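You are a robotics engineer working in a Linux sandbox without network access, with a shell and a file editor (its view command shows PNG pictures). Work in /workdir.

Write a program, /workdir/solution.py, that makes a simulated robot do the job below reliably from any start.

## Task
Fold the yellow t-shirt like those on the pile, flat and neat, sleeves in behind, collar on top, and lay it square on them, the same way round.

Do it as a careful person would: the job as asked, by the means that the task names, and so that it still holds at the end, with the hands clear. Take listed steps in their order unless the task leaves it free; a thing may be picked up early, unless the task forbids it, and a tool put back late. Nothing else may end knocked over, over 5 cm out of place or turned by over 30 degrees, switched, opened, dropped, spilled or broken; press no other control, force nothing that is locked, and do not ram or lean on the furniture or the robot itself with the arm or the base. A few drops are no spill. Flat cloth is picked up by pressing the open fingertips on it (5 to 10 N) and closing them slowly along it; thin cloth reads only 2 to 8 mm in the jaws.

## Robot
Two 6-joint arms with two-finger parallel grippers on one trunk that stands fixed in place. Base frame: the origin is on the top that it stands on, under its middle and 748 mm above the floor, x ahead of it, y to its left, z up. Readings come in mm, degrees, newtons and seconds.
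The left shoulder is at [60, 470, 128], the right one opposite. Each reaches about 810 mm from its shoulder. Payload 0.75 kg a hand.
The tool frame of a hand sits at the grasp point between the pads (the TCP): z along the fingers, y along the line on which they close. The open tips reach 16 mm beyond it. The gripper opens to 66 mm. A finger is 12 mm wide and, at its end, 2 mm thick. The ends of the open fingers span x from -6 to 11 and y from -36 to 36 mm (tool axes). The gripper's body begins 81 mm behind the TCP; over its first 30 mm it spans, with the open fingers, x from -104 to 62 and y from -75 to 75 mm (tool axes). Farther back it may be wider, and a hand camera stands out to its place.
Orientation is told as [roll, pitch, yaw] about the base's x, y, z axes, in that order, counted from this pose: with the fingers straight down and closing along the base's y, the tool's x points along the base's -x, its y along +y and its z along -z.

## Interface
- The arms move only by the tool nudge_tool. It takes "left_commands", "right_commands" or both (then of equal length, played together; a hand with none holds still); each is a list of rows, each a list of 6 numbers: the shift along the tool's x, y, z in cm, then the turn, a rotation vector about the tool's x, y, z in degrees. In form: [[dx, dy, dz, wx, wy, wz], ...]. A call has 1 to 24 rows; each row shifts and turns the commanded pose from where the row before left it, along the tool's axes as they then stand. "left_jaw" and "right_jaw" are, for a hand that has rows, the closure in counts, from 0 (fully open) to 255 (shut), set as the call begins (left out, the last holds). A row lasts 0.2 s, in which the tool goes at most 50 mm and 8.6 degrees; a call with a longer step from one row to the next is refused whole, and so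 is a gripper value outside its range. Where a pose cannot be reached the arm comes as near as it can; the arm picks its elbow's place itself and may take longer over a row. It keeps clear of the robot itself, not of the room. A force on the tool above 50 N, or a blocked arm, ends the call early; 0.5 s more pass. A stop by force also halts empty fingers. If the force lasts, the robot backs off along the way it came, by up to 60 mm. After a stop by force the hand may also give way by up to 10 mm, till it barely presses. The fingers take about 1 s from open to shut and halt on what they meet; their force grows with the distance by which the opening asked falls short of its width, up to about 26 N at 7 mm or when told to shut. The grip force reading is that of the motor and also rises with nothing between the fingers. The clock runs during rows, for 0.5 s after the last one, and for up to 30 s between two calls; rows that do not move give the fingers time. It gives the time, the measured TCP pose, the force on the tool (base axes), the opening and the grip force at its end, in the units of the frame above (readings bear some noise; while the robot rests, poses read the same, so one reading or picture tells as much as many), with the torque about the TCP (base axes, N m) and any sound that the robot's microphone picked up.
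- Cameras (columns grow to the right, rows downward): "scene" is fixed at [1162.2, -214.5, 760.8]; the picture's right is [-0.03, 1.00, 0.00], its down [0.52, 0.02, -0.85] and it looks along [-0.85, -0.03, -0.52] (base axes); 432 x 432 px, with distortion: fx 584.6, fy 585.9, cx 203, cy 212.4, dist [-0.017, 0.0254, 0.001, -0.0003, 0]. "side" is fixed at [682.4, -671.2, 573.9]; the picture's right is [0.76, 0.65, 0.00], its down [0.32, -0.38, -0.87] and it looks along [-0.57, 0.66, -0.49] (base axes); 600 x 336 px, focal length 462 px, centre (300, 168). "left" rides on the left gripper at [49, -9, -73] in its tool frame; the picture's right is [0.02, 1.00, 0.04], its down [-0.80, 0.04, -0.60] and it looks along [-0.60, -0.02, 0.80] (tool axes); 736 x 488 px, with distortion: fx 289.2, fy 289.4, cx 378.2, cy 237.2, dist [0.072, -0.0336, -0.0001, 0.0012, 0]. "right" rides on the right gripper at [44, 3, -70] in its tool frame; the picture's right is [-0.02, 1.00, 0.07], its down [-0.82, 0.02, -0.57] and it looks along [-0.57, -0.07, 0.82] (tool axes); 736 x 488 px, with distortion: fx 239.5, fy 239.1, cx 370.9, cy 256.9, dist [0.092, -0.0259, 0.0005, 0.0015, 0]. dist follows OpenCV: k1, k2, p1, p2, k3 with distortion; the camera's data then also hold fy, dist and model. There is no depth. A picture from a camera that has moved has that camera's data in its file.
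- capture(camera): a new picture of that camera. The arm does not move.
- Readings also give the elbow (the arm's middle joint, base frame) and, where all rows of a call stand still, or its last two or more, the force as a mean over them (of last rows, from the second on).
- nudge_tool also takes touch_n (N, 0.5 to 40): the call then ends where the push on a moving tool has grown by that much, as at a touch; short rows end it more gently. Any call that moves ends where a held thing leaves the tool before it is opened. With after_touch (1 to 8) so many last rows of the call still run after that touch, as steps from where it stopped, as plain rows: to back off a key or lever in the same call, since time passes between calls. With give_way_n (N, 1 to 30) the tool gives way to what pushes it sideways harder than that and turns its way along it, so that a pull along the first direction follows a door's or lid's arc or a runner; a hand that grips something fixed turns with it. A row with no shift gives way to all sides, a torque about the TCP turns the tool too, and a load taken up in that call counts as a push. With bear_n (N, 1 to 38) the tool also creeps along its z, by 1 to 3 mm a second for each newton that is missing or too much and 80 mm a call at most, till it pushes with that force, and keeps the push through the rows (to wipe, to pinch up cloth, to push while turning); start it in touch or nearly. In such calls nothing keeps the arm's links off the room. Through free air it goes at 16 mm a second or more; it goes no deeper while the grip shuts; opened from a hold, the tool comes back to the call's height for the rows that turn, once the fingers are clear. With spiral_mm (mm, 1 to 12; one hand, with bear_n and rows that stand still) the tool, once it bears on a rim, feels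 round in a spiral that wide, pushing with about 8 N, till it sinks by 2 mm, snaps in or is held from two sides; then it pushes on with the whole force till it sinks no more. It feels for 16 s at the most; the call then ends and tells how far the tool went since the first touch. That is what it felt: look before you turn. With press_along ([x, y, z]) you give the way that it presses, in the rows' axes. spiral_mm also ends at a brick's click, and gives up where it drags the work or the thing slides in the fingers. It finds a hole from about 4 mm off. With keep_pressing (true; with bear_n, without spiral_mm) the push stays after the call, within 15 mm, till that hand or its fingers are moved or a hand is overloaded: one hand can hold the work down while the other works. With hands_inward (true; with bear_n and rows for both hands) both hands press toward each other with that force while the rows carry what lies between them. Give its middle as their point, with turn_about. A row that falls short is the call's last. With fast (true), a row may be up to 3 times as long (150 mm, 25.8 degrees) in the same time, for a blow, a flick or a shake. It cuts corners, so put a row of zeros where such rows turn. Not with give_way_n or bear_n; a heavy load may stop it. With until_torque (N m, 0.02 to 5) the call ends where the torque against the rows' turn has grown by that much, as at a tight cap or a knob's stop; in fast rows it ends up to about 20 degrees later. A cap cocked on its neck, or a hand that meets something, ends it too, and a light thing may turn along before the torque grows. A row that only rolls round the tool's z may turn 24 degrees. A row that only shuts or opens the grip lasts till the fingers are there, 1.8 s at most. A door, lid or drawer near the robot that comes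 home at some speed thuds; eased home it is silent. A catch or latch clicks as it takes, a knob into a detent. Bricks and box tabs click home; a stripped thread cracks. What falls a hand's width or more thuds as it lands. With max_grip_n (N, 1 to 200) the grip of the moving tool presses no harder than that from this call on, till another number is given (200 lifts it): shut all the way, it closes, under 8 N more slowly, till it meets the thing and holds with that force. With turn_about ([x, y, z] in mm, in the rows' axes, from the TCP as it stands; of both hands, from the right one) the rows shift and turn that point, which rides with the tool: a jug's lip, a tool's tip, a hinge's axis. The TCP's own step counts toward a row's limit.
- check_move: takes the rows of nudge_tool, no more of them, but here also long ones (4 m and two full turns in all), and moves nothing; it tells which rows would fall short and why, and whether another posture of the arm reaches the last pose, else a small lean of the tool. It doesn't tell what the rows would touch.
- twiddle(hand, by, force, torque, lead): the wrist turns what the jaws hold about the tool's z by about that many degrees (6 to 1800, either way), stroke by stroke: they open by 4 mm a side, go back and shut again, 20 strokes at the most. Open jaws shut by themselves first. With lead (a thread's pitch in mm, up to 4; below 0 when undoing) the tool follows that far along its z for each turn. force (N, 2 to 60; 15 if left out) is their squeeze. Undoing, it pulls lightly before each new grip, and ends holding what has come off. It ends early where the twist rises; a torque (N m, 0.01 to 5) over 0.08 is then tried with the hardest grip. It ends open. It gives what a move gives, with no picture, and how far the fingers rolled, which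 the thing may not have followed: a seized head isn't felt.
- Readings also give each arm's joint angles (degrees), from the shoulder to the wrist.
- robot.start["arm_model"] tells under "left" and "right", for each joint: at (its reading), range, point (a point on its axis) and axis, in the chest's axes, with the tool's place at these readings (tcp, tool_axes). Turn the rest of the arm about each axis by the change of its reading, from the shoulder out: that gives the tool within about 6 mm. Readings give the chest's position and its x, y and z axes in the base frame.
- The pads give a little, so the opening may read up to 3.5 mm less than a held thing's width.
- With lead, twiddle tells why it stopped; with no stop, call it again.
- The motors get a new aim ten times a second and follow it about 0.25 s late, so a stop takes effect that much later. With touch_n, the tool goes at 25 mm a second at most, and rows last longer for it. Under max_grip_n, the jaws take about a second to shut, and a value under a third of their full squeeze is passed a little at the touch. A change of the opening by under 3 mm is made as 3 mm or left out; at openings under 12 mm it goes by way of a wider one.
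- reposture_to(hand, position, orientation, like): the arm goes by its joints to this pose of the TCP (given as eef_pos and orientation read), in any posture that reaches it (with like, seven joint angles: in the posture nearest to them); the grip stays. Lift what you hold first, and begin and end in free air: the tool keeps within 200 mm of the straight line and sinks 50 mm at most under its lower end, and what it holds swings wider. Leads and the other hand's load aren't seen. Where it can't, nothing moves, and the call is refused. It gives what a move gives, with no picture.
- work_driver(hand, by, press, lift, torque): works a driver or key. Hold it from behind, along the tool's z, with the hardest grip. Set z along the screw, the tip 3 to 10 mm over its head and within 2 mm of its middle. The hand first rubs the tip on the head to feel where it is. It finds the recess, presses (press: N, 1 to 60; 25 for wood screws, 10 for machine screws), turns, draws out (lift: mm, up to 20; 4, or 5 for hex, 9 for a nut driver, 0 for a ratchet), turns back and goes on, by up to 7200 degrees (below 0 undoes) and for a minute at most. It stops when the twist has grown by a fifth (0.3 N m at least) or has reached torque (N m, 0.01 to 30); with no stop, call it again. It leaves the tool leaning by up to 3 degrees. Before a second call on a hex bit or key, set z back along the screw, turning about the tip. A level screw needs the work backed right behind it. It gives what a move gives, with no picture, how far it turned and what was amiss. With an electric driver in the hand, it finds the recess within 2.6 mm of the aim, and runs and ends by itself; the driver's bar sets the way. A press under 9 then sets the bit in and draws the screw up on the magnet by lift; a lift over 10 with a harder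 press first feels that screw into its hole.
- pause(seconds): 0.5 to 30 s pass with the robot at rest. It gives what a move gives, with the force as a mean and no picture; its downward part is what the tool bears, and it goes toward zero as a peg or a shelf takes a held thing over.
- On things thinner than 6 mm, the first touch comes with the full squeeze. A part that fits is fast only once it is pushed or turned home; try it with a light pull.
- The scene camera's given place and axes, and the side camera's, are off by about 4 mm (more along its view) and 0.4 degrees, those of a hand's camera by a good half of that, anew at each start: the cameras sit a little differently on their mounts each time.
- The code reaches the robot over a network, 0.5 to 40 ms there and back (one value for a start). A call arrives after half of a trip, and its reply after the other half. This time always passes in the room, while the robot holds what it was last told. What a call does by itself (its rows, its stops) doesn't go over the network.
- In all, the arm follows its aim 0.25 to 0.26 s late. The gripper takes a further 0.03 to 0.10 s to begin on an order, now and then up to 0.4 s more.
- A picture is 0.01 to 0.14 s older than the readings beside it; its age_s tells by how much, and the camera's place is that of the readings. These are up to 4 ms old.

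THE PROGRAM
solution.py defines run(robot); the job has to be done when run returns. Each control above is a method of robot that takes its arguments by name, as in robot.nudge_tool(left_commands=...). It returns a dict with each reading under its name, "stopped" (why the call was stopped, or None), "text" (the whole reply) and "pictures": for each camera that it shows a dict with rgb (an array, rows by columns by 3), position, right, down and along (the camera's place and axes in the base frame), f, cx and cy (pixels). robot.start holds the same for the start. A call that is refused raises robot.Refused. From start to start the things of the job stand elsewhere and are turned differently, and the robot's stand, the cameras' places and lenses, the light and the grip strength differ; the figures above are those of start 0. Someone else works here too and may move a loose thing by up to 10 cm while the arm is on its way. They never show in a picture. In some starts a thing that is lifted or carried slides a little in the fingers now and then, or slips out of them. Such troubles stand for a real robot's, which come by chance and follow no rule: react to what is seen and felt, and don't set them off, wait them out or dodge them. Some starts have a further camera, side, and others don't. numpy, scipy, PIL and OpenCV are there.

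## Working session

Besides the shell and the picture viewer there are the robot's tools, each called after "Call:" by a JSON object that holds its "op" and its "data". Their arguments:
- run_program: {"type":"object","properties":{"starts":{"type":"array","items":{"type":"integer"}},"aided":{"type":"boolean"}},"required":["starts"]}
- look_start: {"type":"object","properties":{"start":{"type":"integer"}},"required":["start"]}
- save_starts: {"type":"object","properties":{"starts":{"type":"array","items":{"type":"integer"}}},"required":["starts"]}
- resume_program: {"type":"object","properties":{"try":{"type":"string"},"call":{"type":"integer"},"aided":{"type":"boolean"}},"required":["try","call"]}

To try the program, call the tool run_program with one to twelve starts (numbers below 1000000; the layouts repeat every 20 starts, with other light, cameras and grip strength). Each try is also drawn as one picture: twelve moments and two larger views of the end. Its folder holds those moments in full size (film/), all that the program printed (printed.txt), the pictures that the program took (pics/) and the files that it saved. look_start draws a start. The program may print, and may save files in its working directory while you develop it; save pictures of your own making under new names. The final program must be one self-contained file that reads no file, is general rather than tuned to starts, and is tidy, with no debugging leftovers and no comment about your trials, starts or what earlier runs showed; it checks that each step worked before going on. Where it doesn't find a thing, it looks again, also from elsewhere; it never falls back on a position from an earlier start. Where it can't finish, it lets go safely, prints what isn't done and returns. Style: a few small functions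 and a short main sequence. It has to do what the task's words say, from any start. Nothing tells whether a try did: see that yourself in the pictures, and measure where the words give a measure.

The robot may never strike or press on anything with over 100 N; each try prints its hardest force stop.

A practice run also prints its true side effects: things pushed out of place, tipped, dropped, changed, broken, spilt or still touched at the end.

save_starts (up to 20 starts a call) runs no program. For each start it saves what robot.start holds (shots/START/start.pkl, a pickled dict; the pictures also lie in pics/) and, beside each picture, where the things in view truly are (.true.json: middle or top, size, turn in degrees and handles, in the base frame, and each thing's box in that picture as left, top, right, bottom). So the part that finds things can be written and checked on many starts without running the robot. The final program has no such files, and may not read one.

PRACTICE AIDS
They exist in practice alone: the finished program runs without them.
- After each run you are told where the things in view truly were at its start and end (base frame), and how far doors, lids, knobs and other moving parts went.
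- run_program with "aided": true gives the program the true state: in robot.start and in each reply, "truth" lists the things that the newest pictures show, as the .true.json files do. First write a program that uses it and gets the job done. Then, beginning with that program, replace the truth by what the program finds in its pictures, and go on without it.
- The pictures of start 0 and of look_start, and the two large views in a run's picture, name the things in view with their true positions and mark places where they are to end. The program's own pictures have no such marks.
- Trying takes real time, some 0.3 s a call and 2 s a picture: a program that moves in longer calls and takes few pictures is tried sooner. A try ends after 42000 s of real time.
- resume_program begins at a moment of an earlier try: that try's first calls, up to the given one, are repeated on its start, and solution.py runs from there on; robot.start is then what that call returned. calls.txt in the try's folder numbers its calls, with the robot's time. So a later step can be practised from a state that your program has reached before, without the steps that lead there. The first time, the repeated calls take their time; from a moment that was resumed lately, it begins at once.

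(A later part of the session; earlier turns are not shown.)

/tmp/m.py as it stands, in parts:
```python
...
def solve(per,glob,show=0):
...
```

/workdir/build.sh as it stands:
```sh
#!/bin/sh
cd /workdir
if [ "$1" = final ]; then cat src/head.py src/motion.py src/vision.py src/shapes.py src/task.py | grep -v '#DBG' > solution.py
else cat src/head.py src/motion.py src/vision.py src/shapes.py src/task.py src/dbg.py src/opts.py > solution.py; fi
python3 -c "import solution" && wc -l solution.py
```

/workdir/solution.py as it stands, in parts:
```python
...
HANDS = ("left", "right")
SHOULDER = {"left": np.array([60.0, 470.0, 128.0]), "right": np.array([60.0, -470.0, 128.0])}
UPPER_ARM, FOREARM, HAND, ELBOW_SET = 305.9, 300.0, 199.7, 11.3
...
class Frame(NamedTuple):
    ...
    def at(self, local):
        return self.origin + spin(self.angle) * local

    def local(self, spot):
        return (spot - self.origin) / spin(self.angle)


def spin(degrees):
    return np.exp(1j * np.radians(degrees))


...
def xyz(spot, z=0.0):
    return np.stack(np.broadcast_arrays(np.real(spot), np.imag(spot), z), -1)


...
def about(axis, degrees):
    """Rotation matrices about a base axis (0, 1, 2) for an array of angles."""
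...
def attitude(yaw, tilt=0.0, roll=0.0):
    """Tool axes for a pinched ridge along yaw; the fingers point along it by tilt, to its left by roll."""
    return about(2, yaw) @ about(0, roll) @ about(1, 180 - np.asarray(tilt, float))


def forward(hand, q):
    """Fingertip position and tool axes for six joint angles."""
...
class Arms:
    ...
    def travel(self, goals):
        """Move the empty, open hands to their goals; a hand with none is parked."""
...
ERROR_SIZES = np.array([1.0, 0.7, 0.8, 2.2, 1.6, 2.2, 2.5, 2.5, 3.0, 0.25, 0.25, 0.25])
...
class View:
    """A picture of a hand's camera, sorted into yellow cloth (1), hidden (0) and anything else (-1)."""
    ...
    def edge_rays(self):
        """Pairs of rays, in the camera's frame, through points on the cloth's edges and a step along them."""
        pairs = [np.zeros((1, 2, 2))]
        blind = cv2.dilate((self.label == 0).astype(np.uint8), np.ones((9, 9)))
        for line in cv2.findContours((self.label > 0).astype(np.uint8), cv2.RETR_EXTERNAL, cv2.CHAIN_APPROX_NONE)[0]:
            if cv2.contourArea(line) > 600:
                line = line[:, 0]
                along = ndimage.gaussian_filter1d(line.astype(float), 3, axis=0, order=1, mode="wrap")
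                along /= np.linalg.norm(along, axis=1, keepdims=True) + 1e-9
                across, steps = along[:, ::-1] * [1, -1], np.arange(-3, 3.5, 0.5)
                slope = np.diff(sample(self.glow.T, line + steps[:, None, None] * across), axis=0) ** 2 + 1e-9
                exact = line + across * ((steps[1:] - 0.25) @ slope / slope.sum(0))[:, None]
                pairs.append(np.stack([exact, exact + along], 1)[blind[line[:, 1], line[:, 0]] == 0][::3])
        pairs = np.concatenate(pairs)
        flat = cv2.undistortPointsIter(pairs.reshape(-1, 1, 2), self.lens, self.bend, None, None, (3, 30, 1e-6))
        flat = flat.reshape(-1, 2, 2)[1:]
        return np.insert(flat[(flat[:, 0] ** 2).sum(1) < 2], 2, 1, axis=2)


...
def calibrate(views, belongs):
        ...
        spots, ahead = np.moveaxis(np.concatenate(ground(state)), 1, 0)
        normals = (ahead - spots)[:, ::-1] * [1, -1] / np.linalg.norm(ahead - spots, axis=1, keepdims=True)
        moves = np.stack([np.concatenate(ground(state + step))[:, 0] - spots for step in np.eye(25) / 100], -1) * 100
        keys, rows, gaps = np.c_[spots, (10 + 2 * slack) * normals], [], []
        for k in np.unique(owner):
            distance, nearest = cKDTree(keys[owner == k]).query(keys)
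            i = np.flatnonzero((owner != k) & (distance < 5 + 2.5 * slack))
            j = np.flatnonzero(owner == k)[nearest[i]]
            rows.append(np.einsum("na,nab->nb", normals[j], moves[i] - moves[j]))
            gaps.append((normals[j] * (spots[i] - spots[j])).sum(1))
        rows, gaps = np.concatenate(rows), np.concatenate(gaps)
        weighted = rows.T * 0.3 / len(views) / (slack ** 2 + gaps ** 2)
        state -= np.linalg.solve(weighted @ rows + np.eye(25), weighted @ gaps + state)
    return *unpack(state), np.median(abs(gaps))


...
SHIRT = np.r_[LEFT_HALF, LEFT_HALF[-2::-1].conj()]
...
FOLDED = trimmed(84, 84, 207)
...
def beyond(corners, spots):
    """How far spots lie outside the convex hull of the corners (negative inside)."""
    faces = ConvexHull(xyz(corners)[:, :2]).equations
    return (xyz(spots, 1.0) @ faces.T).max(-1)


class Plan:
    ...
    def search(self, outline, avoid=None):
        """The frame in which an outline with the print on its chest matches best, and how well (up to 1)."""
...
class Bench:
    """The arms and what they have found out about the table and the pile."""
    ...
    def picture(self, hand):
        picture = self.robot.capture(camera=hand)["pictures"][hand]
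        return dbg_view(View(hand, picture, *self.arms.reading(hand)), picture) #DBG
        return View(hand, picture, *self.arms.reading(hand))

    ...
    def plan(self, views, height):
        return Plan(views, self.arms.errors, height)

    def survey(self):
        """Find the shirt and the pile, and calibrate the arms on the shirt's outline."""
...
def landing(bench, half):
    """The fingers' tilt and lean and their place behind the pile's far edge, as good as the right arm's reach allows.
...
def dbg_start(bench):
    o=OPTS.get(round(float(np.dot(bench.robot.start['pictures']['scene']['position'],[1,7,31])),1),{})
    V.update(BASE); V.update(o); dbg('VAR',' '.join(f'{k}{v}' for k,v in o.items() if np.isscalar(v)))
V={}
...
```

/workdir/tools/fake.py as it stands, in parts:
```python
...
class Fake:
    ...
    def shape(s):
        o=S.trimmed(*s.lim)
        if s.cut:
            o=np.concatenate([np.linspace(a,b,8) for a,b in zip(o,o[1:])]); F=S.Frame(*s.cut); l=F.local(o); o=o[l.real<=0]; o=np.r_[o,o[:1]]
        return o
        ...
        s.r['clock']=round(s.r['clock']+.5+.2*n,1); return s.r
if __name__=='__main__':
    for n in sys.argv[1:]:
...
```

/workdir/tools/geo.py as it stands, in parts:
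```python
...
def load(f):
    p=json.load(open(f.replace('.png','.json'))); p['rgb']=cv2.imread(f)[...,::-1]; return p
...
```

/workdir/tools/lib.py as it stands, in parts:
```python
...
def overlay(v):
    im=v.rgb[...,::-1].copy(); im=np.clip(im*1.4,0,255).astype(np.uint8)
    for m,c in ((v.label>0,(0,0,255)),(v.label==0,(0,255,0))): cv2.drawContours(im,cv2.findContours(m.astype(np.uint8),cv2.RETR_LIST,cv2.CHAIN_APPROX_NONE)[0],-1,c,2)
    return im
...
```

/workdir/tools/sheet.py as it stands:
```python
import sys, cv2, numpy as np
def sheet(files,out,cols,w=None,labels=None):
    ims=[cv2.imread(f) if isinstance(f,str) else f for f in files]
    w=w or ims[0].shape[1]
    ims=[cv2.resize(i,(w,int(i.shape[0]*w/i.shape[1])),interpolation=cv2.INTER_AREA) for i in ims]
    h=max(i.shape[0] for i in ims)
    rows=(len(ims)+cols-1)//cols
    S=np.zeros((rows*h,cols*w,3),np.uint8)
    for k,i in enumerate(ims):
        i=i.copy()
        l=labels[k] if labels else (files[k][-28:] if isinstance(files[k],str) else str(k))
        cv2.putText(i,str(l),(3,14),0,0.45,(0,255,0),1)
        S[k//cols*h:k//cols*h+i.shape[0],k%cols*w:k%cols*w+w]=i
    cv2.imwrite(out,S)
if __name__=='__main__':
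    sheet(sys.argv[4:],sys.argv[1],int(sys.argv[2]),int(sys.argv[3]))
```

```bash
cd /workdir && cat tools/hang.py; ls runs/022_start328/pics | grep -v json | tr '\n' ' '
```

```text
import sys,glob,re,cv2,json,numpy as np; sys.path.insert(0,'/workdir/tools')
from sheet import sheet
run=sys.argv[1]; ims=[];L=[]
for s in sys.argv[2:]:
    d=glob.glob(f'/workdir/runs/{run}_start{s}*')[0]
    pl=[l for l in open(d+'/log.txt') if l.startswith('pile')][-1]; x,y=map(int,re.findall(r'\((-?\d+),(-?\d+)\)',pl)[1])
    for cam in ('scene','side'):
        for f in sorted(glob.glob(f'{d}/pics/*_{cam}.png'))[-2:]:
            j=json.load(open(f[:-3]+'json')); P=np.array([x-50,y-20,130.])-j['position']; z=P@j['along']
            u,v=j['cx']+j['f']*(P@j['right'])/z,j['cy']+j['f']*(P@j['down'])/z; k=j['f']/z*400/400
            im=cv2.warpAffine(cv2.imread(f),np.array([[k,0,u-200*k],[0,k,v-200*k]]),(400,400),flags=cv2.INTER_CUBIC|cv2.WARP_INVERSE_MAP)
            ims.append(np.clip(im*(220/np.percentile(im,97)),0,255).astype(np.uint8)); L.append(s)
sheet(ims,'/workdir/view/a.png',min(len(ims),6),270,L)
000_left.png 000_right.png 000_scene.png 000_side.png 003_left.png 007_left.png 011_right.png 015_right.png 018_right.png 020_right.png 023_right.png 026_right.png 030_left.png 032_left.png 035_left.png 037_left.png 040_left.png 042_left.png 045_left.png 049_right.png 053_right.png 056_right.png 058_right.png 061_right.png 062_left.png 065_scene.png 066_side.png 071_right.png 075_right.png 077_right.png 080_right.png 084_left.png 085_right.png 097_scene.png 098_side.png 104_right.png 107_right.png 110_right.png 112_right.png 115_left.png 116_right.png 123_scene.png 124_side.png 128_right.png 132_right.png 134_right.png 137_right.png 140_left.png 142_left.png 144_left.png 148_left.png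 149_right.png 156_scene.png 157_side.png 159_scene.png 160_side.png 164_left.png 165_left.png 175_left.png 177_left.png 179_left.png 180_left.png 182_left.png 184_left.png 187_right.png 
```

```bash
cd /workdir && python3 tools/hang.py 022 328 308 301; for s in 328 308 301 333; do grep '^   T' runs/022_start$s/log.txt | tail -3 | head -2 | sed 's/\.0//g'; grep -E '^(calib|shirt)' runs/022_start$s/log.txt | sed -n '1p;$p' | cut -c1-220; done
```

```text
   T {own_corners:[[410 47 -7] [320 78 -6] [345 -237 00] [288 -232 -7]] neck:[311 -302 -6] top_z:22}
   T {own_corners:[[93 135 58] [53 203 55] [60 148 95] [75 150 80]] neck:[60 143 52] top_z:231}
calib {left:[ 1.1 -0.5  0.5 -2.1 -1.4  0.7 -4.9  0.5  2.6 -0.1 -0.1  0. ] right:[ 0.5 -0.3  0.3 -3.8 -1.5 -0.2 -1.5  1.5  1.9 -0.1 -0.1 -0. ]} -6.9 0.97
shirt [(375,76) -97.7] 2 1.00 [24. 45. 83.]
   T {own_corners:[[488 -14 -6] [358 42 -7] [342 -267 -2] [286 -226 -7]] neck:[291 -322 -6] top_z:21}
   T {own_corners:[[84 92 41] [49 198 54] [74 106 108] [91 151 108]] neck:[51 136 52] top_z:236}
calib {left:[ 1.1 -0.5  0.5 -2.1 -1.5  0.9 -1.8 -1.1 -0.7 -0.1 -0.   0. ] right:[ 0.4 -0.1  0.1 -3.8 -1.5  0.1 -0.2 -0.5  6.3  0.   0.3  0. ]} -6.8 1.00
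shirt [(392,47) -103.7] 2 1.00 [27. 49. 79.]
   T {own_corners:[[433 14 -7] [361 23 -7] [342 -281 -3] [261 -246 -7]] neck:[295 -339 -7] top_z:22}
   T {own_corners:[[140 80 31] [70 200 55] [112 129 87] [102 152 110]] neck:[98 123 56] top_z:232}
calib {left:[-0.1  1.  -0.6  2.9  2.2 -2.6 -0.2 -0.5 -1.3 -0.1  0.2 -0. ] right:[-0.8 -0.2 -0.1  3.8 -0.7  3.1  0.6  1.7  0.2 -0.1  0.1  0. ]} -8.0 0.58
shirt [(394,38) -105.3] 2 1.00 [25. 47. 80.]
   T {own_corners:[[359 101 -7] [270 93 -7] [340 -200 -4] [272 -201 -8]] neck:[322 -277 -7] top_z:31}
   T {own_corners:[[27 127 54] [19 223 60] [15 142 130] [23 182 114]] neck:[-4 156 68] top_z:246}
calib {left:[ 0.8  0.2 -0.2 -0.9  1.   0.7 -1.9 -3.9 -2.9 -0.4 -0.6  0. ] right:[ 1.1  0.1 -0.3 -1.3 -1.1 -0.1 -1.8 -1.5  2.1 -0.1  0.2  0. ]} -6.1 0.69
shirt [(316,111) -88.5] 2 1.00 [26. 47. 77.]
```

View /workdir/view/a.png

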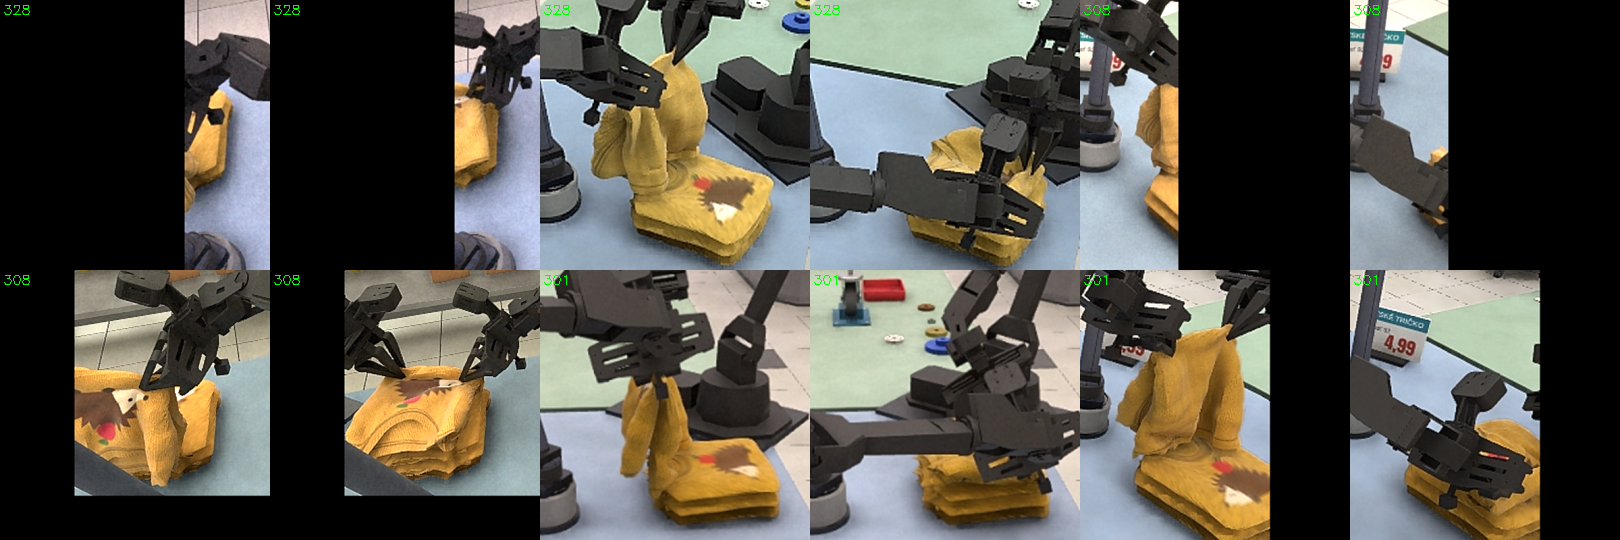

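```bash
cd /workdir && cat > tools/tips.py <<'E'
import sys,glob,re,cv2,json,numpy as np; sys.path.insert(0,'/workdir/tools')
from sheet import sheet
def nums(s): return np.array(list(map(float,re.findall(r'-?\d+\.?\d*',s))))
def hands(l): return [nums(a)+nums(b) for a,b in re.findall(r'[lr] \[([^\]]*)\] e \[([^\]]*)\]',l)]
ims=[];N=[]
for s in sys.argv[1:]:
    d='/workdir/runs/'+s; L=open(d+'/log.txt').read().split('\n'); its=[i for i,l in enumerate(L) if l.startswith('   T')][-2:]
    for cam in ('scene','side'):
        for f,it in zip(sorted(glob.glob(f'{d}/pics/*_{cam}.png'))[-2:],its):
            j=json.load(open(f[:-3]+'json')); P=np.array(hands(L[it-1]))-j['position']; z=P@j['along']
            uv=np.c_[j['cx']+j['f']*(P@j['right'])/z,j['cy']+j['f']*(P@j['down'])/z]; k=j['f']/z.mean()*.7; src=cv2.imread(f)
            if (uv<0).any() or (uv>src.shape[1::-1]).any(): continue
            u,v=uv.mean(0); im=cv2.warpAffine(src,np.array([[k,0,u-160*k],[0,k,v-110*k]]),(320,320),flags=cv2.INTER_CUBIC|cv2.WARP_INVERSE_MAP)
            im=np.clip(im*(240/np.percentile(im,97)),0,255).astype(np.uint8)
            for p,c in zip((uv-uv.mean(0))/k+[160,110],((0,0,255),(255,0,0))): cv2.circle(im,tuple(map(int,p)),3,c,-1)
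            ims.append(im); N.append(s[9:]+cam)
sheet(ims,'/workdir/view/a.png',min(len(ims),5),320,N)
E
python3 tools/tips.py 022_start308 022_start328 020_start188 020_start228 019_start208
```

```text
(no output)
```

View /workdir/view/a.png

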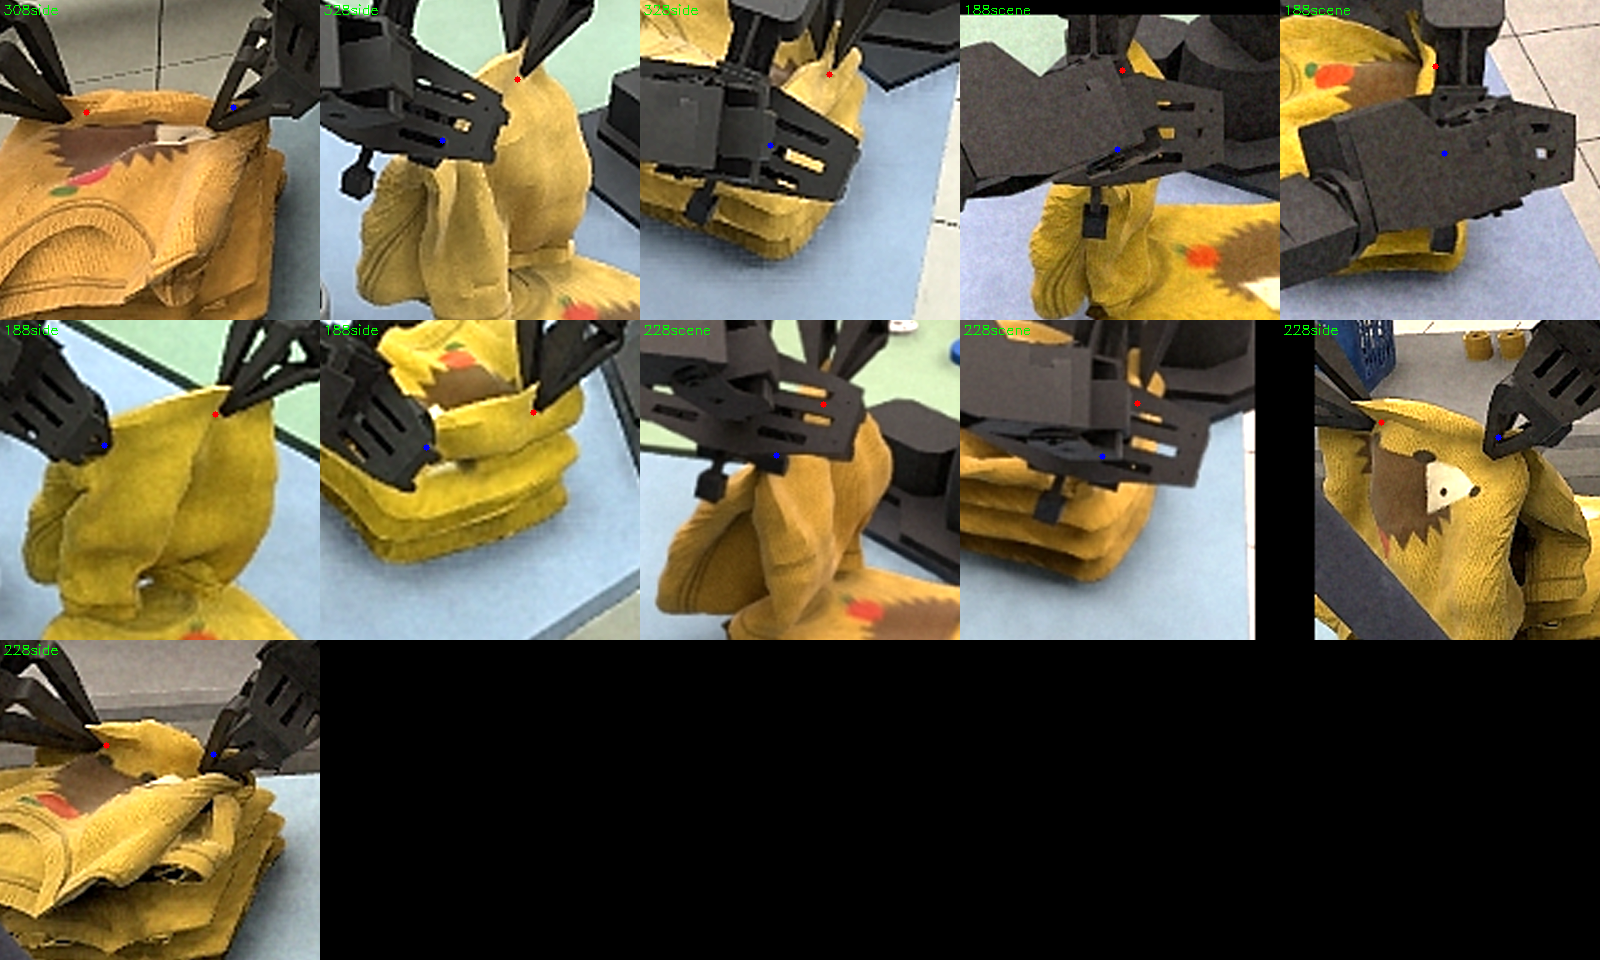

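```bash
cd /workdir && cp -r src /tmp/src_022 && cat > src/exp.py <<'E'

def run(robot):
    bench=Bench(robot); dbg_start(bench); kept=[]; old=bench.picture
    def pic(hand):
        v=old(hand); kept.append(v); return v
    bench.picture=pic; bench.survey(); n0=len(kept)
    frame,_=bench.plan(kept[:-3],bench.table+5).search(SHIRT,avoid=bench.pile.at(FOLDED))
    for hand in ('right','left'):
        sh=complex(*SHOULDER[hand][:2]); d=bench.shirt_spot-sh; a=np.angle(d,deg=True)
        for reach,z,tilt,tw in ((640,260,50,30),(640,260,50,-30),(abs(d)+60,200,52,0)):
            bench.arms.travel({hand:(xyz(sh+reach*spin(a),z),attitude(a+tw,tilt))}); bench.picture(hand)
    for z in (168,110):
        bench.arms.travel({hand:(xyz(bench.pile.at(330+55j*way),bench.pile_top+z),attitude(bench.pile.angle-90*way,52,0 if way<0 else min(0,landing(bench,48)[1]))) for hand,way in zip(HANDS,(-1,1))})
        for hand in HANDS: bench.picture(hand)
    pickle.dump(dict(views=[{k:(x.astype(np.int8) if k=='label' else x.astype(np.float16) if k=='glow' else x) for k,x in v.__dict__.items()} for v in kept],n0=n0,errors=bench.arms.errors,table=bench.table,pile=tuple(bench.pile),top=bench.pile_top,shirt=tuple(frame),lean=landing(bench,48)[1]),open('data.pkl','wb'))
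    bench.arms.travel({})
E
./build.sh; cat src/exp.py >> solution.py; python3 tools/fake.py 8 19 13; tail -4 /tmp/fake19/log.txt | cut -c1-120
```

```text
1007 solution.py
8 clock 102.2 cpu 5
19 clock 102.8 cpu 4
13 clock 107.7 cpu 4
[9] t96.4 l [409 330 169] e [0 0 0] 0 Fz 0 w 66 | r [393 221 169] e [0 0 0] 0 Fz 0 w 66 | 
landing 37.5 -60.0 (32,0) 9
[9] t101.7 l [337 416 262] e [0 0 0] 0 Fz 0 w 66 | r [ 400 -503  273] e [0 0 0] 0 Fz 0 w 66 | 
[9] t102.8 l [330 430 280] e [0 0 0] 0 Fz 0 w 66 | r [ 330 -520  280] e [0 0 0] 0 Fz 0 w 66 | 
```

Call:
{"op": "run_program", "data": {"starts": [308,328,318,319,300,301,310,313,315], "aided": true}}

```text
start 308: the program ran to its end; ended at 109 s after 54 calls; force stops 0; side effects: none; picture: runs/023_start308/film.png
truly, at the start (base frame, mm): yellow t-shirt middle [348.0, -135.0, -5.0], its own corners (two of the hem, then the upper outer ends) [[98.0, -148.0, -6.0], [291.0, -372.0, -6.0], [576.0, -231.0, -6.0], [280.0, -76.0, 6.0]], the middle of its top edge [480.0, -8.0, -6.0], 94% lying open; folded yellow t-shirt middle [154.0, 187.0, 43.0], turned 118.0 degrees; folded yellow t-shirt middle [156.0, 183.0, 22.0], turned 119.0 degrees; folded yellow t-shirt middle [159.0, 192.0, 2.0], turned 117.0 degrees
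truly, at the end (base frame, mm): yellow t-shirt middle [348.0, -135.0, -5.0], its own corners (two of the hem, then the upper outer ends) [[98.0, -148.0, -6.0], [291.0, -372.0, -6.0], [576.0, -231.0, -6.0], [280.0, -76.0, 6.0]], the middle of its top edge [480.0, -8.0, -6.0], 94% lying open; folded yellow t-shirt middle [154.0, 187.0, 43.0], turned 118.0 degrees; folded yellow t-shirt middle [156.0, 183.0, 22.0], turned 119.0 degrees; folded yellow t-shirt middle [159.0, 192.0, 2.0], turned 117.0 degrees

start 328: the program ran to its end; ended at 109 s after 54 calls; force stops 0; side effects: none; picture: runs/023_start328/film.png
truly, at the start (base frame, mm): yellow t-shirt middle [348.0, -135.0, -5.0], its own corners (two of the hem, then the upper outer ends) [[98.0, -148.0, -6.0], [291.0, -372.0, -6.0], [576.0, -232.0, -6.0], [280.0, -76.0, 6.0]], the middle of its top edge [480.0, -8.0, -6.0], 94% lying open; folded yellow t-shirt middle [154.0, 187.0, 43.0], turned 118.0 degrees; folded yellow t-shirt middle [156.0, 183.0, 22.0], turned 119.0 degrees; folded yellow t-shirt middle [159.0, 192.0, 2.0], turned 117.0 degrees
truly, at the end (base frame, mm): yellow t-shirt middle [348.0, -135.0, -5.0], its own corners (two of the hem, then the upper outer ends) [[98.0, -148.0, -6.0], [291.0, -372.0, -6.0], [576.0, -232.0, -6.0], [280.0, -76.0, 6.0]], the middle of its top edge [480.0, -8.0, -6.0], 94% lying open; folded yellow t-shirt middle [154.0, 187.0, 43.0], turned 118.0 degrees; folded yellow t-shirt middle [156.0, 183.0, 22.0], turned 119.0 degrees; folded yellow t-shirt middle [159.0, 192.0, 2.0], turned 117.0 degrees

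start 318: the program ran to its end; ended at 110 s after 56 calls; force stops 0; side effects: none; picture: runs/023_start318/film.png
truly, at the start (base frame, mm): yellow t-shirt middle [342.0, -121.0, -7.0], its own corners (two of the hem, then the upper outer ends) [[90.0, -127.0, -8.0], [281.0, -360.0, -8.0], [567.0, -223.0, -8.0], [298.0, -45.0, 7.0]], the middle of its top edge [474.0, 2.0, -8.0], 96% lying open; folded yellow t-shirt middle [162.0, 217.0, 41.0], turned 132.0 degrees; folded yellow t-shirt middle [166.0, 212.0, 21.0], turned 133.0 degrees; folded yellow t-shirt middle [165.0, 221.0, 0.0], turned 131.0 degrees
truly, at the end (base frame, mm): yellow t-shirt middle [342.0, -121.0, -7.0], its own corners (two of the hem, then the upper outer ends) [[90.0, -127.0, -8.0], [281.0, -360.0, -8.0], [567.0, -223.0, -8.0], [298.0, -45.0, 7.0]], the middle of its top edge [474.0, 2.0, -8.0], 96% lying open; folded yellow t-shirt middle [162.0, 217.0, 41.0], turned 132.0 degrees; folded yellow t-shirt middle [166.0, 212.0, 21.0], turned 133.0 degrees; folded yellow t-shirt middle [165.0, 221.0, 0.0], turned 131.0 degrees

start 319: the program ran to its end; ended at 108 s after 56 calls; force stops 0; side effects: none; picture: runs/023_start319/film.png
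truly, at the start (base frame, mm): yellow t-shirt middle [439.0, -103.0, 2.0], its own corners (two of the hem, then the upper outer ends) [[241.0, 56.0, 1.0], [232.0, -245.0, 1.0], [520.0, -334.0, 3.0], [552.0, 122.0, 2.0]], the middle of its top edge [617.0, -113.0, 1.0], 100% lying open; folded yellow t-shirt middle [427.0, 272.0, 50.0], turned 81.0 degrees; folded yellow t-shirt middle [425.0, 267.0, 30.0], turned 82.0 degrees; folded yellow t-shirt middle [432.0, 272.0, 9.0], turned 80.0 degrees
truly, at the end (base frame, mm): yellow t-shirt middle [439.0, -103.0, 2.0], its own corners (two of the hem, then the upper outer ends) [[241.0, 56.0, 1.0], [232.0, -245.0, 1.0], [520.0, -334.0, 3.0], [552.0, 122.0, 2.0]], the middle of its top edge [617.0, -113.0, 1.0], 100% lying open; price stand middle [197.0, 441.0, 55.0], turned 92.0 degrees; folded yellow t-shirt middle [427.0, 272.0, 50.0], turned 81.0 degrees; folded yellow t-shirt middle [425.0, 267.0, 30.0], turned 82.0 degrees; folded yellow t-shirt middle [432.0, 272.0, 9.0], turned 80.0 degrees

start 300: the program ran to its end; ended at 108 s after 55 calls; force stops 0; side effects: none; picture: runs/023_start300/film.png
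truly, at the start (base frame, mm): yellow t-shirt middle [254.0, -188.0, -5.0], its own corners (two of the hem, then the upper outer ends) [[56.0, -33.0, -7.0], [45.0, -334.0, -6.0], [375.0, -382.0, -7.0], [368.0, 31.0, -6.0]], the middle of its top edge [427.0, -204.0, -4.0], 99% lying open; folded yellow t-shirt middle [339.0, 184.0, 42.0], turned 88.0 degrees; folded yellow t-shirt middle [338.0, 179.0, 22.0], turned 89.0 degrees; folded yellow t-shirt middle [343.0, 185.0, 1.0], turned 86.0 degrees
truly, at the end (base frame, mm): yellow t-shirt middle [254.0, -188.0, -5.0], its own corners (two of the hem, then the upper outer ends) [[56.0, -33.0, -7.0], [45.0, -334.0, -6.0], [375.0, -382.0, -7.0], [368.0, 31.0, -6.0]], the middle of its top edge [427.0, -204.0, -4.0], 99% lying open; folded yellow t-shirt middle [339.0, 184.0, 42.0], turned 88.0 degrees; folded yellow t-shirt middle [338.0, 179.0, 22.0], turned 89.0 degrees; folded yellow t-shirt middle [343.0, 185.0, 1.0], turned 86.0 degrees

start 301: the program ran to its end; ended at 118 s after 57 calls; force stops 0; side effects: none; picture: runs/023_start301/film.png
truly, at the start (base frame, mm): yellow t-shirt middle [353.0, -143.0, -6.0], its own corners (two of the hem, then the upper outer ends) [[99.0, -159.0, -7.0], [292.0, -390.0, -6.0], [578.0, -255.0, -5.0], [282.0, 98.0, -5.0]], the middle of its top edge [491.0, -27.0, -7.0], 100% lying open; folded yellow t-shirt middle [168.0, 196.0, 42.0], turned 132.0 degrees; folded yellow t-shirt middle [171.0, 190.0, 22.0], turned 133.0 degrees; folded yellow t-shirt middle [170.0, 200.0, 1.0], turned 131.0 degrees
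truly, at the end (base frame, mm): yellow t-shirt middle [353.0, -143.0, -6.0], its own corners (two of the hem, then the upper outer ends) [[99.0, -159.0, -7.0], [292.0, -390.0, -6.0], [578.0, -255.0, -5.0], [282.0, 98.0, -5.0]], the middle of its top edge [491.0, -27.0, -7.0], 100% lying open; folded yellow t-shirt middle [168.0, 196.0, 42.0], turned 132.0 degrees; folded yellow t-shirt middle [171.0, 190.0, 22.0], turned 133.0 degrees; folded yellow t-shirt middle [170.0, 200.0, 1.0], turned 131.0 degrees

start 310: the program ran to its end; ended at 109 s after 57 calls; force stops 0; side effects: none; picture: runs/023_start310/film.png
truly, at the start (base frame, mm): yellow t-shirt middle [246.0, -187.0, -5.0], its own corners (two of the hem, then the upper outer ends) [[123.0, -175.0, 16.0], [41.0, -335.0, -5.0], [348.0, -411.0, -7.0], [339.0, 48.0, -6.0]], the middle of its top edge [424.0, -180.0, -7.0], 97% lying open; folded yellow t-shirt middle [263.0, 188.0, 42.0], turned 58.0 degrees; folded yellow t-shirt middle [265.0, 183.0, 22.0], turned 59.0 degrees; folded yellow t-shirt middle [273.0, 183.0, 1.0], turned 56.0 degrees
truly, at the end (base frame, mm): yellow t-shirt middle [246.0, -187.0, -5.0], its own corners (two of the hem, then the upper outer ends) [[123.0, -175.0, 16.0], [41.0, -335.0, -5.0], [348.0, -411.0, -7.0], [339.0, 48.0, -6.0]], the middle of its top edge [424.0, -180.0, -7.0], 97% lying open; folded yellow t-shirt middle [263.0, 188.0, 42.0], turned 58.0 degrees; folded yellow t-shirt middle [265.0, 183.0, 22.0], turned 59.0 degrees; folded yellow t-shirt middle [273.0, 183.0, 1.0], turned 56.0 degrees

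start 313: the program ran to its end; ended at 111 s after 56 calls; force stops 0; side effects: none; picture: runs/023_start313/film.png
truly, at the start (base frame, mm): yellow t-shirt middle [338.0, -126.0, -6.0], its own corners (two of the hem, then the upper outer ends) [[83.0, -143.0, -6.0], [271.0, -233.0, 1.0], [558.0, -250.0, -7.0], [272.0, 111.0, -6.0]], the middle of its top edge [477.0, -20.0, -7.0], 96% lying open; folded yellow t-shirt middle [100.0, 198.0, 42.0], turned 108.0 degrees; folded yellow t-shirt middle [103.0, 195.0, 21.0], turned 109.0 degrees; folded yellow t-shirt middle [106.0, 203.0, 1.0], turned 107.0 degrees
truly, at the end (base frame, mm): yellow t-shirt middle [338.0, -126.0, -6.0], its own corners (two of the hem, then the upper outer ends) [[83.0, -143.0, -6.0], [271.0, -233.0, 1.0], [558.0, -250.0, -7.0], [272.0, 111.0, -6.0]], the middle of its top edge [477.0, -20.0, -7.0], 96% lying open; folded yellow t-shirt middle [100.0, 198.0, 42.0], turned 108.0 degrees; folded yellow t-shirt middle [103.0, 195.0, 21.0], turned 109.0 degrees; folded yellow t-shirt middle [106.0, 203.0, 1.0], turned 107.0 degrees

start 315: the program ran to its end; ended at 114 s after 56 calls; force stops 0; side effects: none; picture: runs/023_start315/film.png
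truly, at the start (base frame, mm): yellow t-shirt middle [334.0, -138.0, -6.0], its own corners (two of the hem, then the upper outer ends) [[92.0, -151.0, -8.0], [278.0, -386.0, -7.0], [356.0, -171.0, 6.0], [285.0, 101.0, -7.0]], the middle of its top edge [487.0, -35.0, -8.0], 92% lying open; folded yellow t-shirt middle [140.0, 198.0, 41.0], turned 131.0 degrees; folded yellow t-shirt middle [145.0, 192.0, 21.0], turned 133.0 degrees; folded yellow t-shirt middle [143.0, 201.0, 1.0], turned 130.0 degrees
truly, at the end (base frame, mm): yellow t-shirt middle [334.0, -138.0, -6.0], its own corners (two of the hem, then the upper outer ends) [[92.0, -151.0, -8.0], [278.0, -386.0, -7.0], [356.0, -171.0, 6.0], [285.0, 101.0, -7.0]], the middle of its top edge [487.0, -35.0, -8.0], 92% lying open; folded yellow t-shirt middle [140.0, 198.0, 41.0], turned 131.0 degrees; folded yellow t-shirt middle [145.0, 192.0, 21.0], turned 133.0 degrees; folded yellow t-shirt middle [143.0, 201.0, 1.0], turned 130.0 degrees
```

```bash
cd /workdir && cat > tools/cal2.py <<'E'
import sys,pickle,numpy as np,cv2,inspect
sys.path.insert(0,'/workdir'); import solution as S
from solution import *
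src=inspect.getsource(S.View.edge_rays).replace('RETR_EXTERNAL','RETR_LIST'); import textwrap; exec(textwrap.dedent(src),S.__dict__)
def load(n):
    D=pickle.load(open(f'/workdir/runs/023_start{n}/data.pkl','rb')); V=[]
    for d in D['views']:
        v=View.__new__(View); v.__dict__=d; v.label=v.label.astype(np.float32); v.glow=v.glow.astype(np.float32); V.append(v)
    D['views']=V; D['pile']=Frame(*D['pile']); D['shirt']=Frame(*D['shirt']); return D
def torque(hand,q):
    w=about(2,q[0]); f=w@about(1,q[1]+q[2]); a4=f@about(2,q[3]); a=a4@about(1,q[4])@about(2,q[5])
    el=UPPER_ARM*(w@about(1,q[1]+ELBOW_SET))[:,2]; wr=el+FOREARM*f[:,2]; M=[(el*.7,.8),(el+(wr-el)*.55,.75),(wr+a@[-8,0,85],.75)]
    t=lambda ax,p,ms:sum(np.cross(c-p,[0,0,-9.8e-3*m])@ax for c,m in ms)
    return np.array([0,t(w[:,1],0,M)/5,t(w[:,1],el,M[1:])/3,t(f[:,2],wr,M[2:])/.6,t(a4[:,1],wr,M[2:])/.6,t(a[:,2],wr,M[2:])/.06])
SZ={'flex':[0,.7,.7,1,1,.3],'lash':[0,0,0,.7,.7,.5],'scale':[.5]*6,'base':[3,3,3,.3,.3,0],'sin':[.5]*6,'cos':[.5]*6,'tool':[1,1,1,0,0,0]}
def tool(hand,q,e,terms):
    dq=e[:6].copy(); t=torque(hand,q) if {'flex','lash'}&set(terms) else 0; X=dict(zip(terms,e[12:].reshape(-1,6)))
    for k,x in X.items():
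        if k=='flex': dq+=x*(t-[0,1,1,0,0,0])
        if k=='lash': dq+=x*np.tanh(8*t)
        if k=='scale': dq+=x*np.radians(q-[0,20,70,0,80,0])
        if k=='sin': dq+=x*np.sin(np.radians(q))
        if k=='cos': dq+=x*np.cos(np.radians(q))
    tip,ax=forward(hand,q+dq)
    if 'base' in X:
        R=Rotation.from_rotvec(X['base'][3:],degrees=True).as_matrix(); tip=R@(tip-SHOULDER[hand])+SHOULDER[hand]+X['base'][:3]; ax=R@ax
    if 'tool' in X: ax=ax@Rotation.from_rotvec(X['tool'][:3],degrees=True).as_matrix()
    return tip,ax
def cal(D,idx,terms=(),usepile=True,gain=.3):
    views=[D['views'][i] for i in idx]; one=np.r_[ERROR_SIZES,np.ravel([SZ[k] for k in terms])]; sizes=np.r_[one,one,8,8]; N=len(sizes); state=np.zeros(N)
    for k,h in enumerate(HANDS): state[k*len(one):k*len(one)+12]=D['errors'][h]/ERROR_SIZES
    def unpack(v): x=v*sizes; return dict(zip(HANDS,np.split(x[:-2],2))),x[-2:]+[D['table']+3,D['top']]
    def pose(v,E):
        e=E[v.hand]; tip,ax=tool(v.hand,v.joints,e,terms); return tip+ax@(v.place+e[6:9]),ax@Rotation.from_rotvec(e[9:12],degrees=True).as_matrix()@v.facing
    def ground(val):
        E,H=unpack(val); out=[]
        for v,p,l in zip(views,rays,lev):
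            eye,ax=pose(v,E); r=p@ax.T; out.append(eye[:2]+r[...,:2]*(H[l][:,None,None]-eye[2])/np.minimum(r[...,2:],-1e-3))
        return out
    rays=[S.edge_rays(v) for v in views]; lev=[np.zeros(len(r),int) for r in rays]; g0=[g[:,0]@[1,1j] for g in ground(state)]; lev=[l+1 for l in lev]; g1=[D['pile'].local(g[:,0]@[1,1j]) for g in ground(state)]
    onp=[(abs(g.imag)<68)&(g.real>220)&(g.real<340)&usepile for g in g1]; keep=[o|((beyond(D['shirt'].at(SHIRT),g)<30)&(beyond(D['pile'].at(FOLDED),g)>40)) for g,o in zip(g0,onp)]
    rays=[r[k] for r,k in zip(rays,keep)]; lev=[o[k].astype(int) for o,k in zip(onp,keep)]; owner=np.repeat(np.arange(len(views)),[len(p) for p in rays])
    for slack in (8,5,3,2,1.5,1,1,1):
        spots,ahead=np.moveaxis(np.concatenate(ground(state)),1,0); normals=(ahead-spots)[:,::-1]*[1,-1]/np.linalg.norm(ahead-spots,axis=1,keepdims=True)
        moves=np.stack([np.concatenate(ground(state+s))[:,0]-spots for s in np.eye(N)/100],-1)*100; keys,rows,gaps,own=np.c_[spots,(10+2*slack)*normals],[],[],[]
        for k in np.unique(owner):
            d,nr=cKDTree(keys[owner==k]).query(keys); i=np.flatnonzero((owner!=k)&(d<5+2.5*slack)); j=np.flatnonzero(owner==k)[nr[i]]
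            rows.append(np.einsum('na,nab->nb',normals[j],moves[i]-moves[j])); gaps.append((normals[j]*(spots[i]-spots[j])).sum(1)); own.append(owner[i])
        rows,gaps,own=map(np.concatenate,(rows,gaps,own)); w=rows.T*gain/len(views)/(slack**2+gaps**2); state-=np.linalg.solve(w@rows+np.eye(N),w@gaps+state)
    E,H=unpack(state); d=[tool(v.hand,v.joints,E[v.hand],terms)[0]-forward(v.hand,v.joints+D['errors'][v.hand][:6])[0] for v in D['views'][-4:-2]]
    return dict(E=E,H=H,mis=np.median(abs(gaps)),d=d,n=np.bincount(owner,minlength=len(views)),per=[np.median(abs(gaps[own==k])) if (own==k).any() else 0 for k in range(len(views))])
STARTS=[308,328,318,319,300,301,310,313,315]
def job(n):
    D=load(n); out=[str(n)]
    for terms in MODELS:
        r=cal(D,range(len(D['views'])),terms); out.append('%.3f %+.0f'%(r['mis'],r['d'][1][2]-r['d'][0][2]))
    return ' | '.join(out)
if __name__=='__main__':
    from multiprocessing import Pool
    MODELS=[tuple(filter(None,a.split(','))) for a in sys.argv[1:]]; print(MODELS); print(*Pool(4).map(job,STARTS),sep='\n')
E
nproc; time OMP_NUM_THREADS=1 python3 tools/cal2.py , flex lash scale base sin,cos tool flex,lash,scale,base,tool
```

```text
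2
[(), ('flex',), ('lash',), ('scale',), ('base',), ('sin', 'cos'), ('tool',), ('flex', 'lash', 'scale', 'base', 'tool')]
308 | 1.127 -3 | 1.042 -5 | 1.039 -4 | 1.047 -6 | 1.027 -5 | 0.990 -5 | 1.126 -3 | 0.922 -7
328 | 1.147 -5 | 1.064 -6 | 1.093 -5 | 1.077 -7 | 1.037 -7 | 1.029 -6 | 1.155 -5 | 0.955 -9
318 | 1.293 -2 | 1.228 -3 | 1.219 -2 | 1.144 -4 | 1.223 -4 | 1.065 -5 | 1.297 -2 | 0.981 -3
319 | 0.944 -0 | 0.871 -2 | 0.936 -1 | 0.889 -1 | 0.870 -2 | 0.846 -2 | 0.943 -0 | 0.803 -3
300 | 0.927 -0 | 0.896 -1 | 0.951 +0 | 0.918 +1 | 0.855 -3 | 0.848 +0 | 0.931 -0 | 0.818 -1
301 | 1.034 +2 | 0.997 +1 | 1.014 +2 | 0.979 +1 | 0.906 +1 | 0.898 +1 | 1.039 +2 | 0.833 +1
310 | 0.999 -6 | 0.989 -7 | 0.983 -6 | 0.980 -5 | 0.893 -8 | 0.935 -5 | 1.002 -6 | 0.856 -7
313 | 0.815 -0 | 0.795 -0 | 0.836 -0 | 0.733 -2 | 0.777 -3 | 0.694 -1 | 0.817 -0 | 0.705 -2
315 | 1.112 -4 | 1.016 -2 | 1.028 -1 | 1.069 -3 | 1.085 -4 | 1.045 -3 | 1.112 -4 | 1.006 -2
real	2m15.972s
user	3m59.077s
sys	0m5.382s
```

```bash
cd /workdir && sed -e 's/state-=np.linalg.solve(w@rows+np.eye(N),w@gaps+state)/state-=np.linalg.solve(w@rows+2*np.eye(N),w@gaps+2*(state-s0))/' -e 's/^    def unpack(v): x=v/    s0=state.copy()\n    def unpack(v): x=v/' -e "s/keep=\[o|((beyond/keep=[o|(False\&(beyond/" tools/cal2.py > /tmp/cal3.py && cd /tmp && OMP_NUM_THREADS=1 python3 - <<'E'
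from cal3 import *
for n in STARTS:
    D=load(n); k=D['n0']; out=[]
    for idx in ([k-3,k-2,k-1,-4,-3],[k-3,k-2,k-1,-4,-3,-2,-1]):
        r=cal(D,idx,gain=1); out+=['%.2f %+.0f'%(r['mis'],r['d'][1][2]-r['d'][0][2]),np.round(r['d'][0]),np.round(r['d'][1]),r['n'][3:]]
    print(n,*out)
E
```

```text
308 0.69 +0 [ 0.  0. -4.] [-3. -1. -3.] [75 37] 0.91 -5 [ 5.  1. -1.] [-1.  0. -6.] [ 75  37 159 118]
328 0.61 -2 [ 0.  1. -5.] [-3. -3. -7.] [67  7] 0.91 -5 [-0. -0. -3.] [-1. -5. -8.] [ 67   7 158 118]
318 0.70 -10 [1. 0. 1.] [-3.  1. -9.] [36 54] 1.11 -10 [-6. -2. -2.] [ -5.  -0. -12.] [ 36  54 134  81]
319 0.90 -6 [ 2. -2.  2.] [-0. -2. -4.] [116  88] 1.01 -4 [ 2. -3. -3.] [ 1. -2. -7.] [116  88 120 107]
300 0.63 -5 [-3. -3.  0.] [-3. -1. -5.] [21 99] 0.98 -5 [-5. -5.  1.] [-2. -2. -4.] [ 21  99 110 112]
301 0.42 +2 [-0.  1. -2.] [0. 0. 0.] [5 0] 0.64 -0 [-0.  0. -5.] [-3. -1. -5.] [ 5  0 70 82]
310 0.86 -5 [-2. -3. -1.] [-11.  -0.  -5.] [106  85] 1.02 -7 [ 1. -0. -1.] [-8.  2. -8.] [106  85 125 103]
313 0.69 -8 [-4. -1.  2.] [ 2. -1. -6.] [47 88] 0.89 -6 [-5. -1. -0.] [ 2.  0. -6.] [ 47  88 157 128]
315 0.60 -2 [-1. -2. -2.] [ 3.  1. -4.] [67 47] 0.90 -2 [-3. -2. -2.] [ 1.  2. -4.] [ 67  47 122 102]
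```

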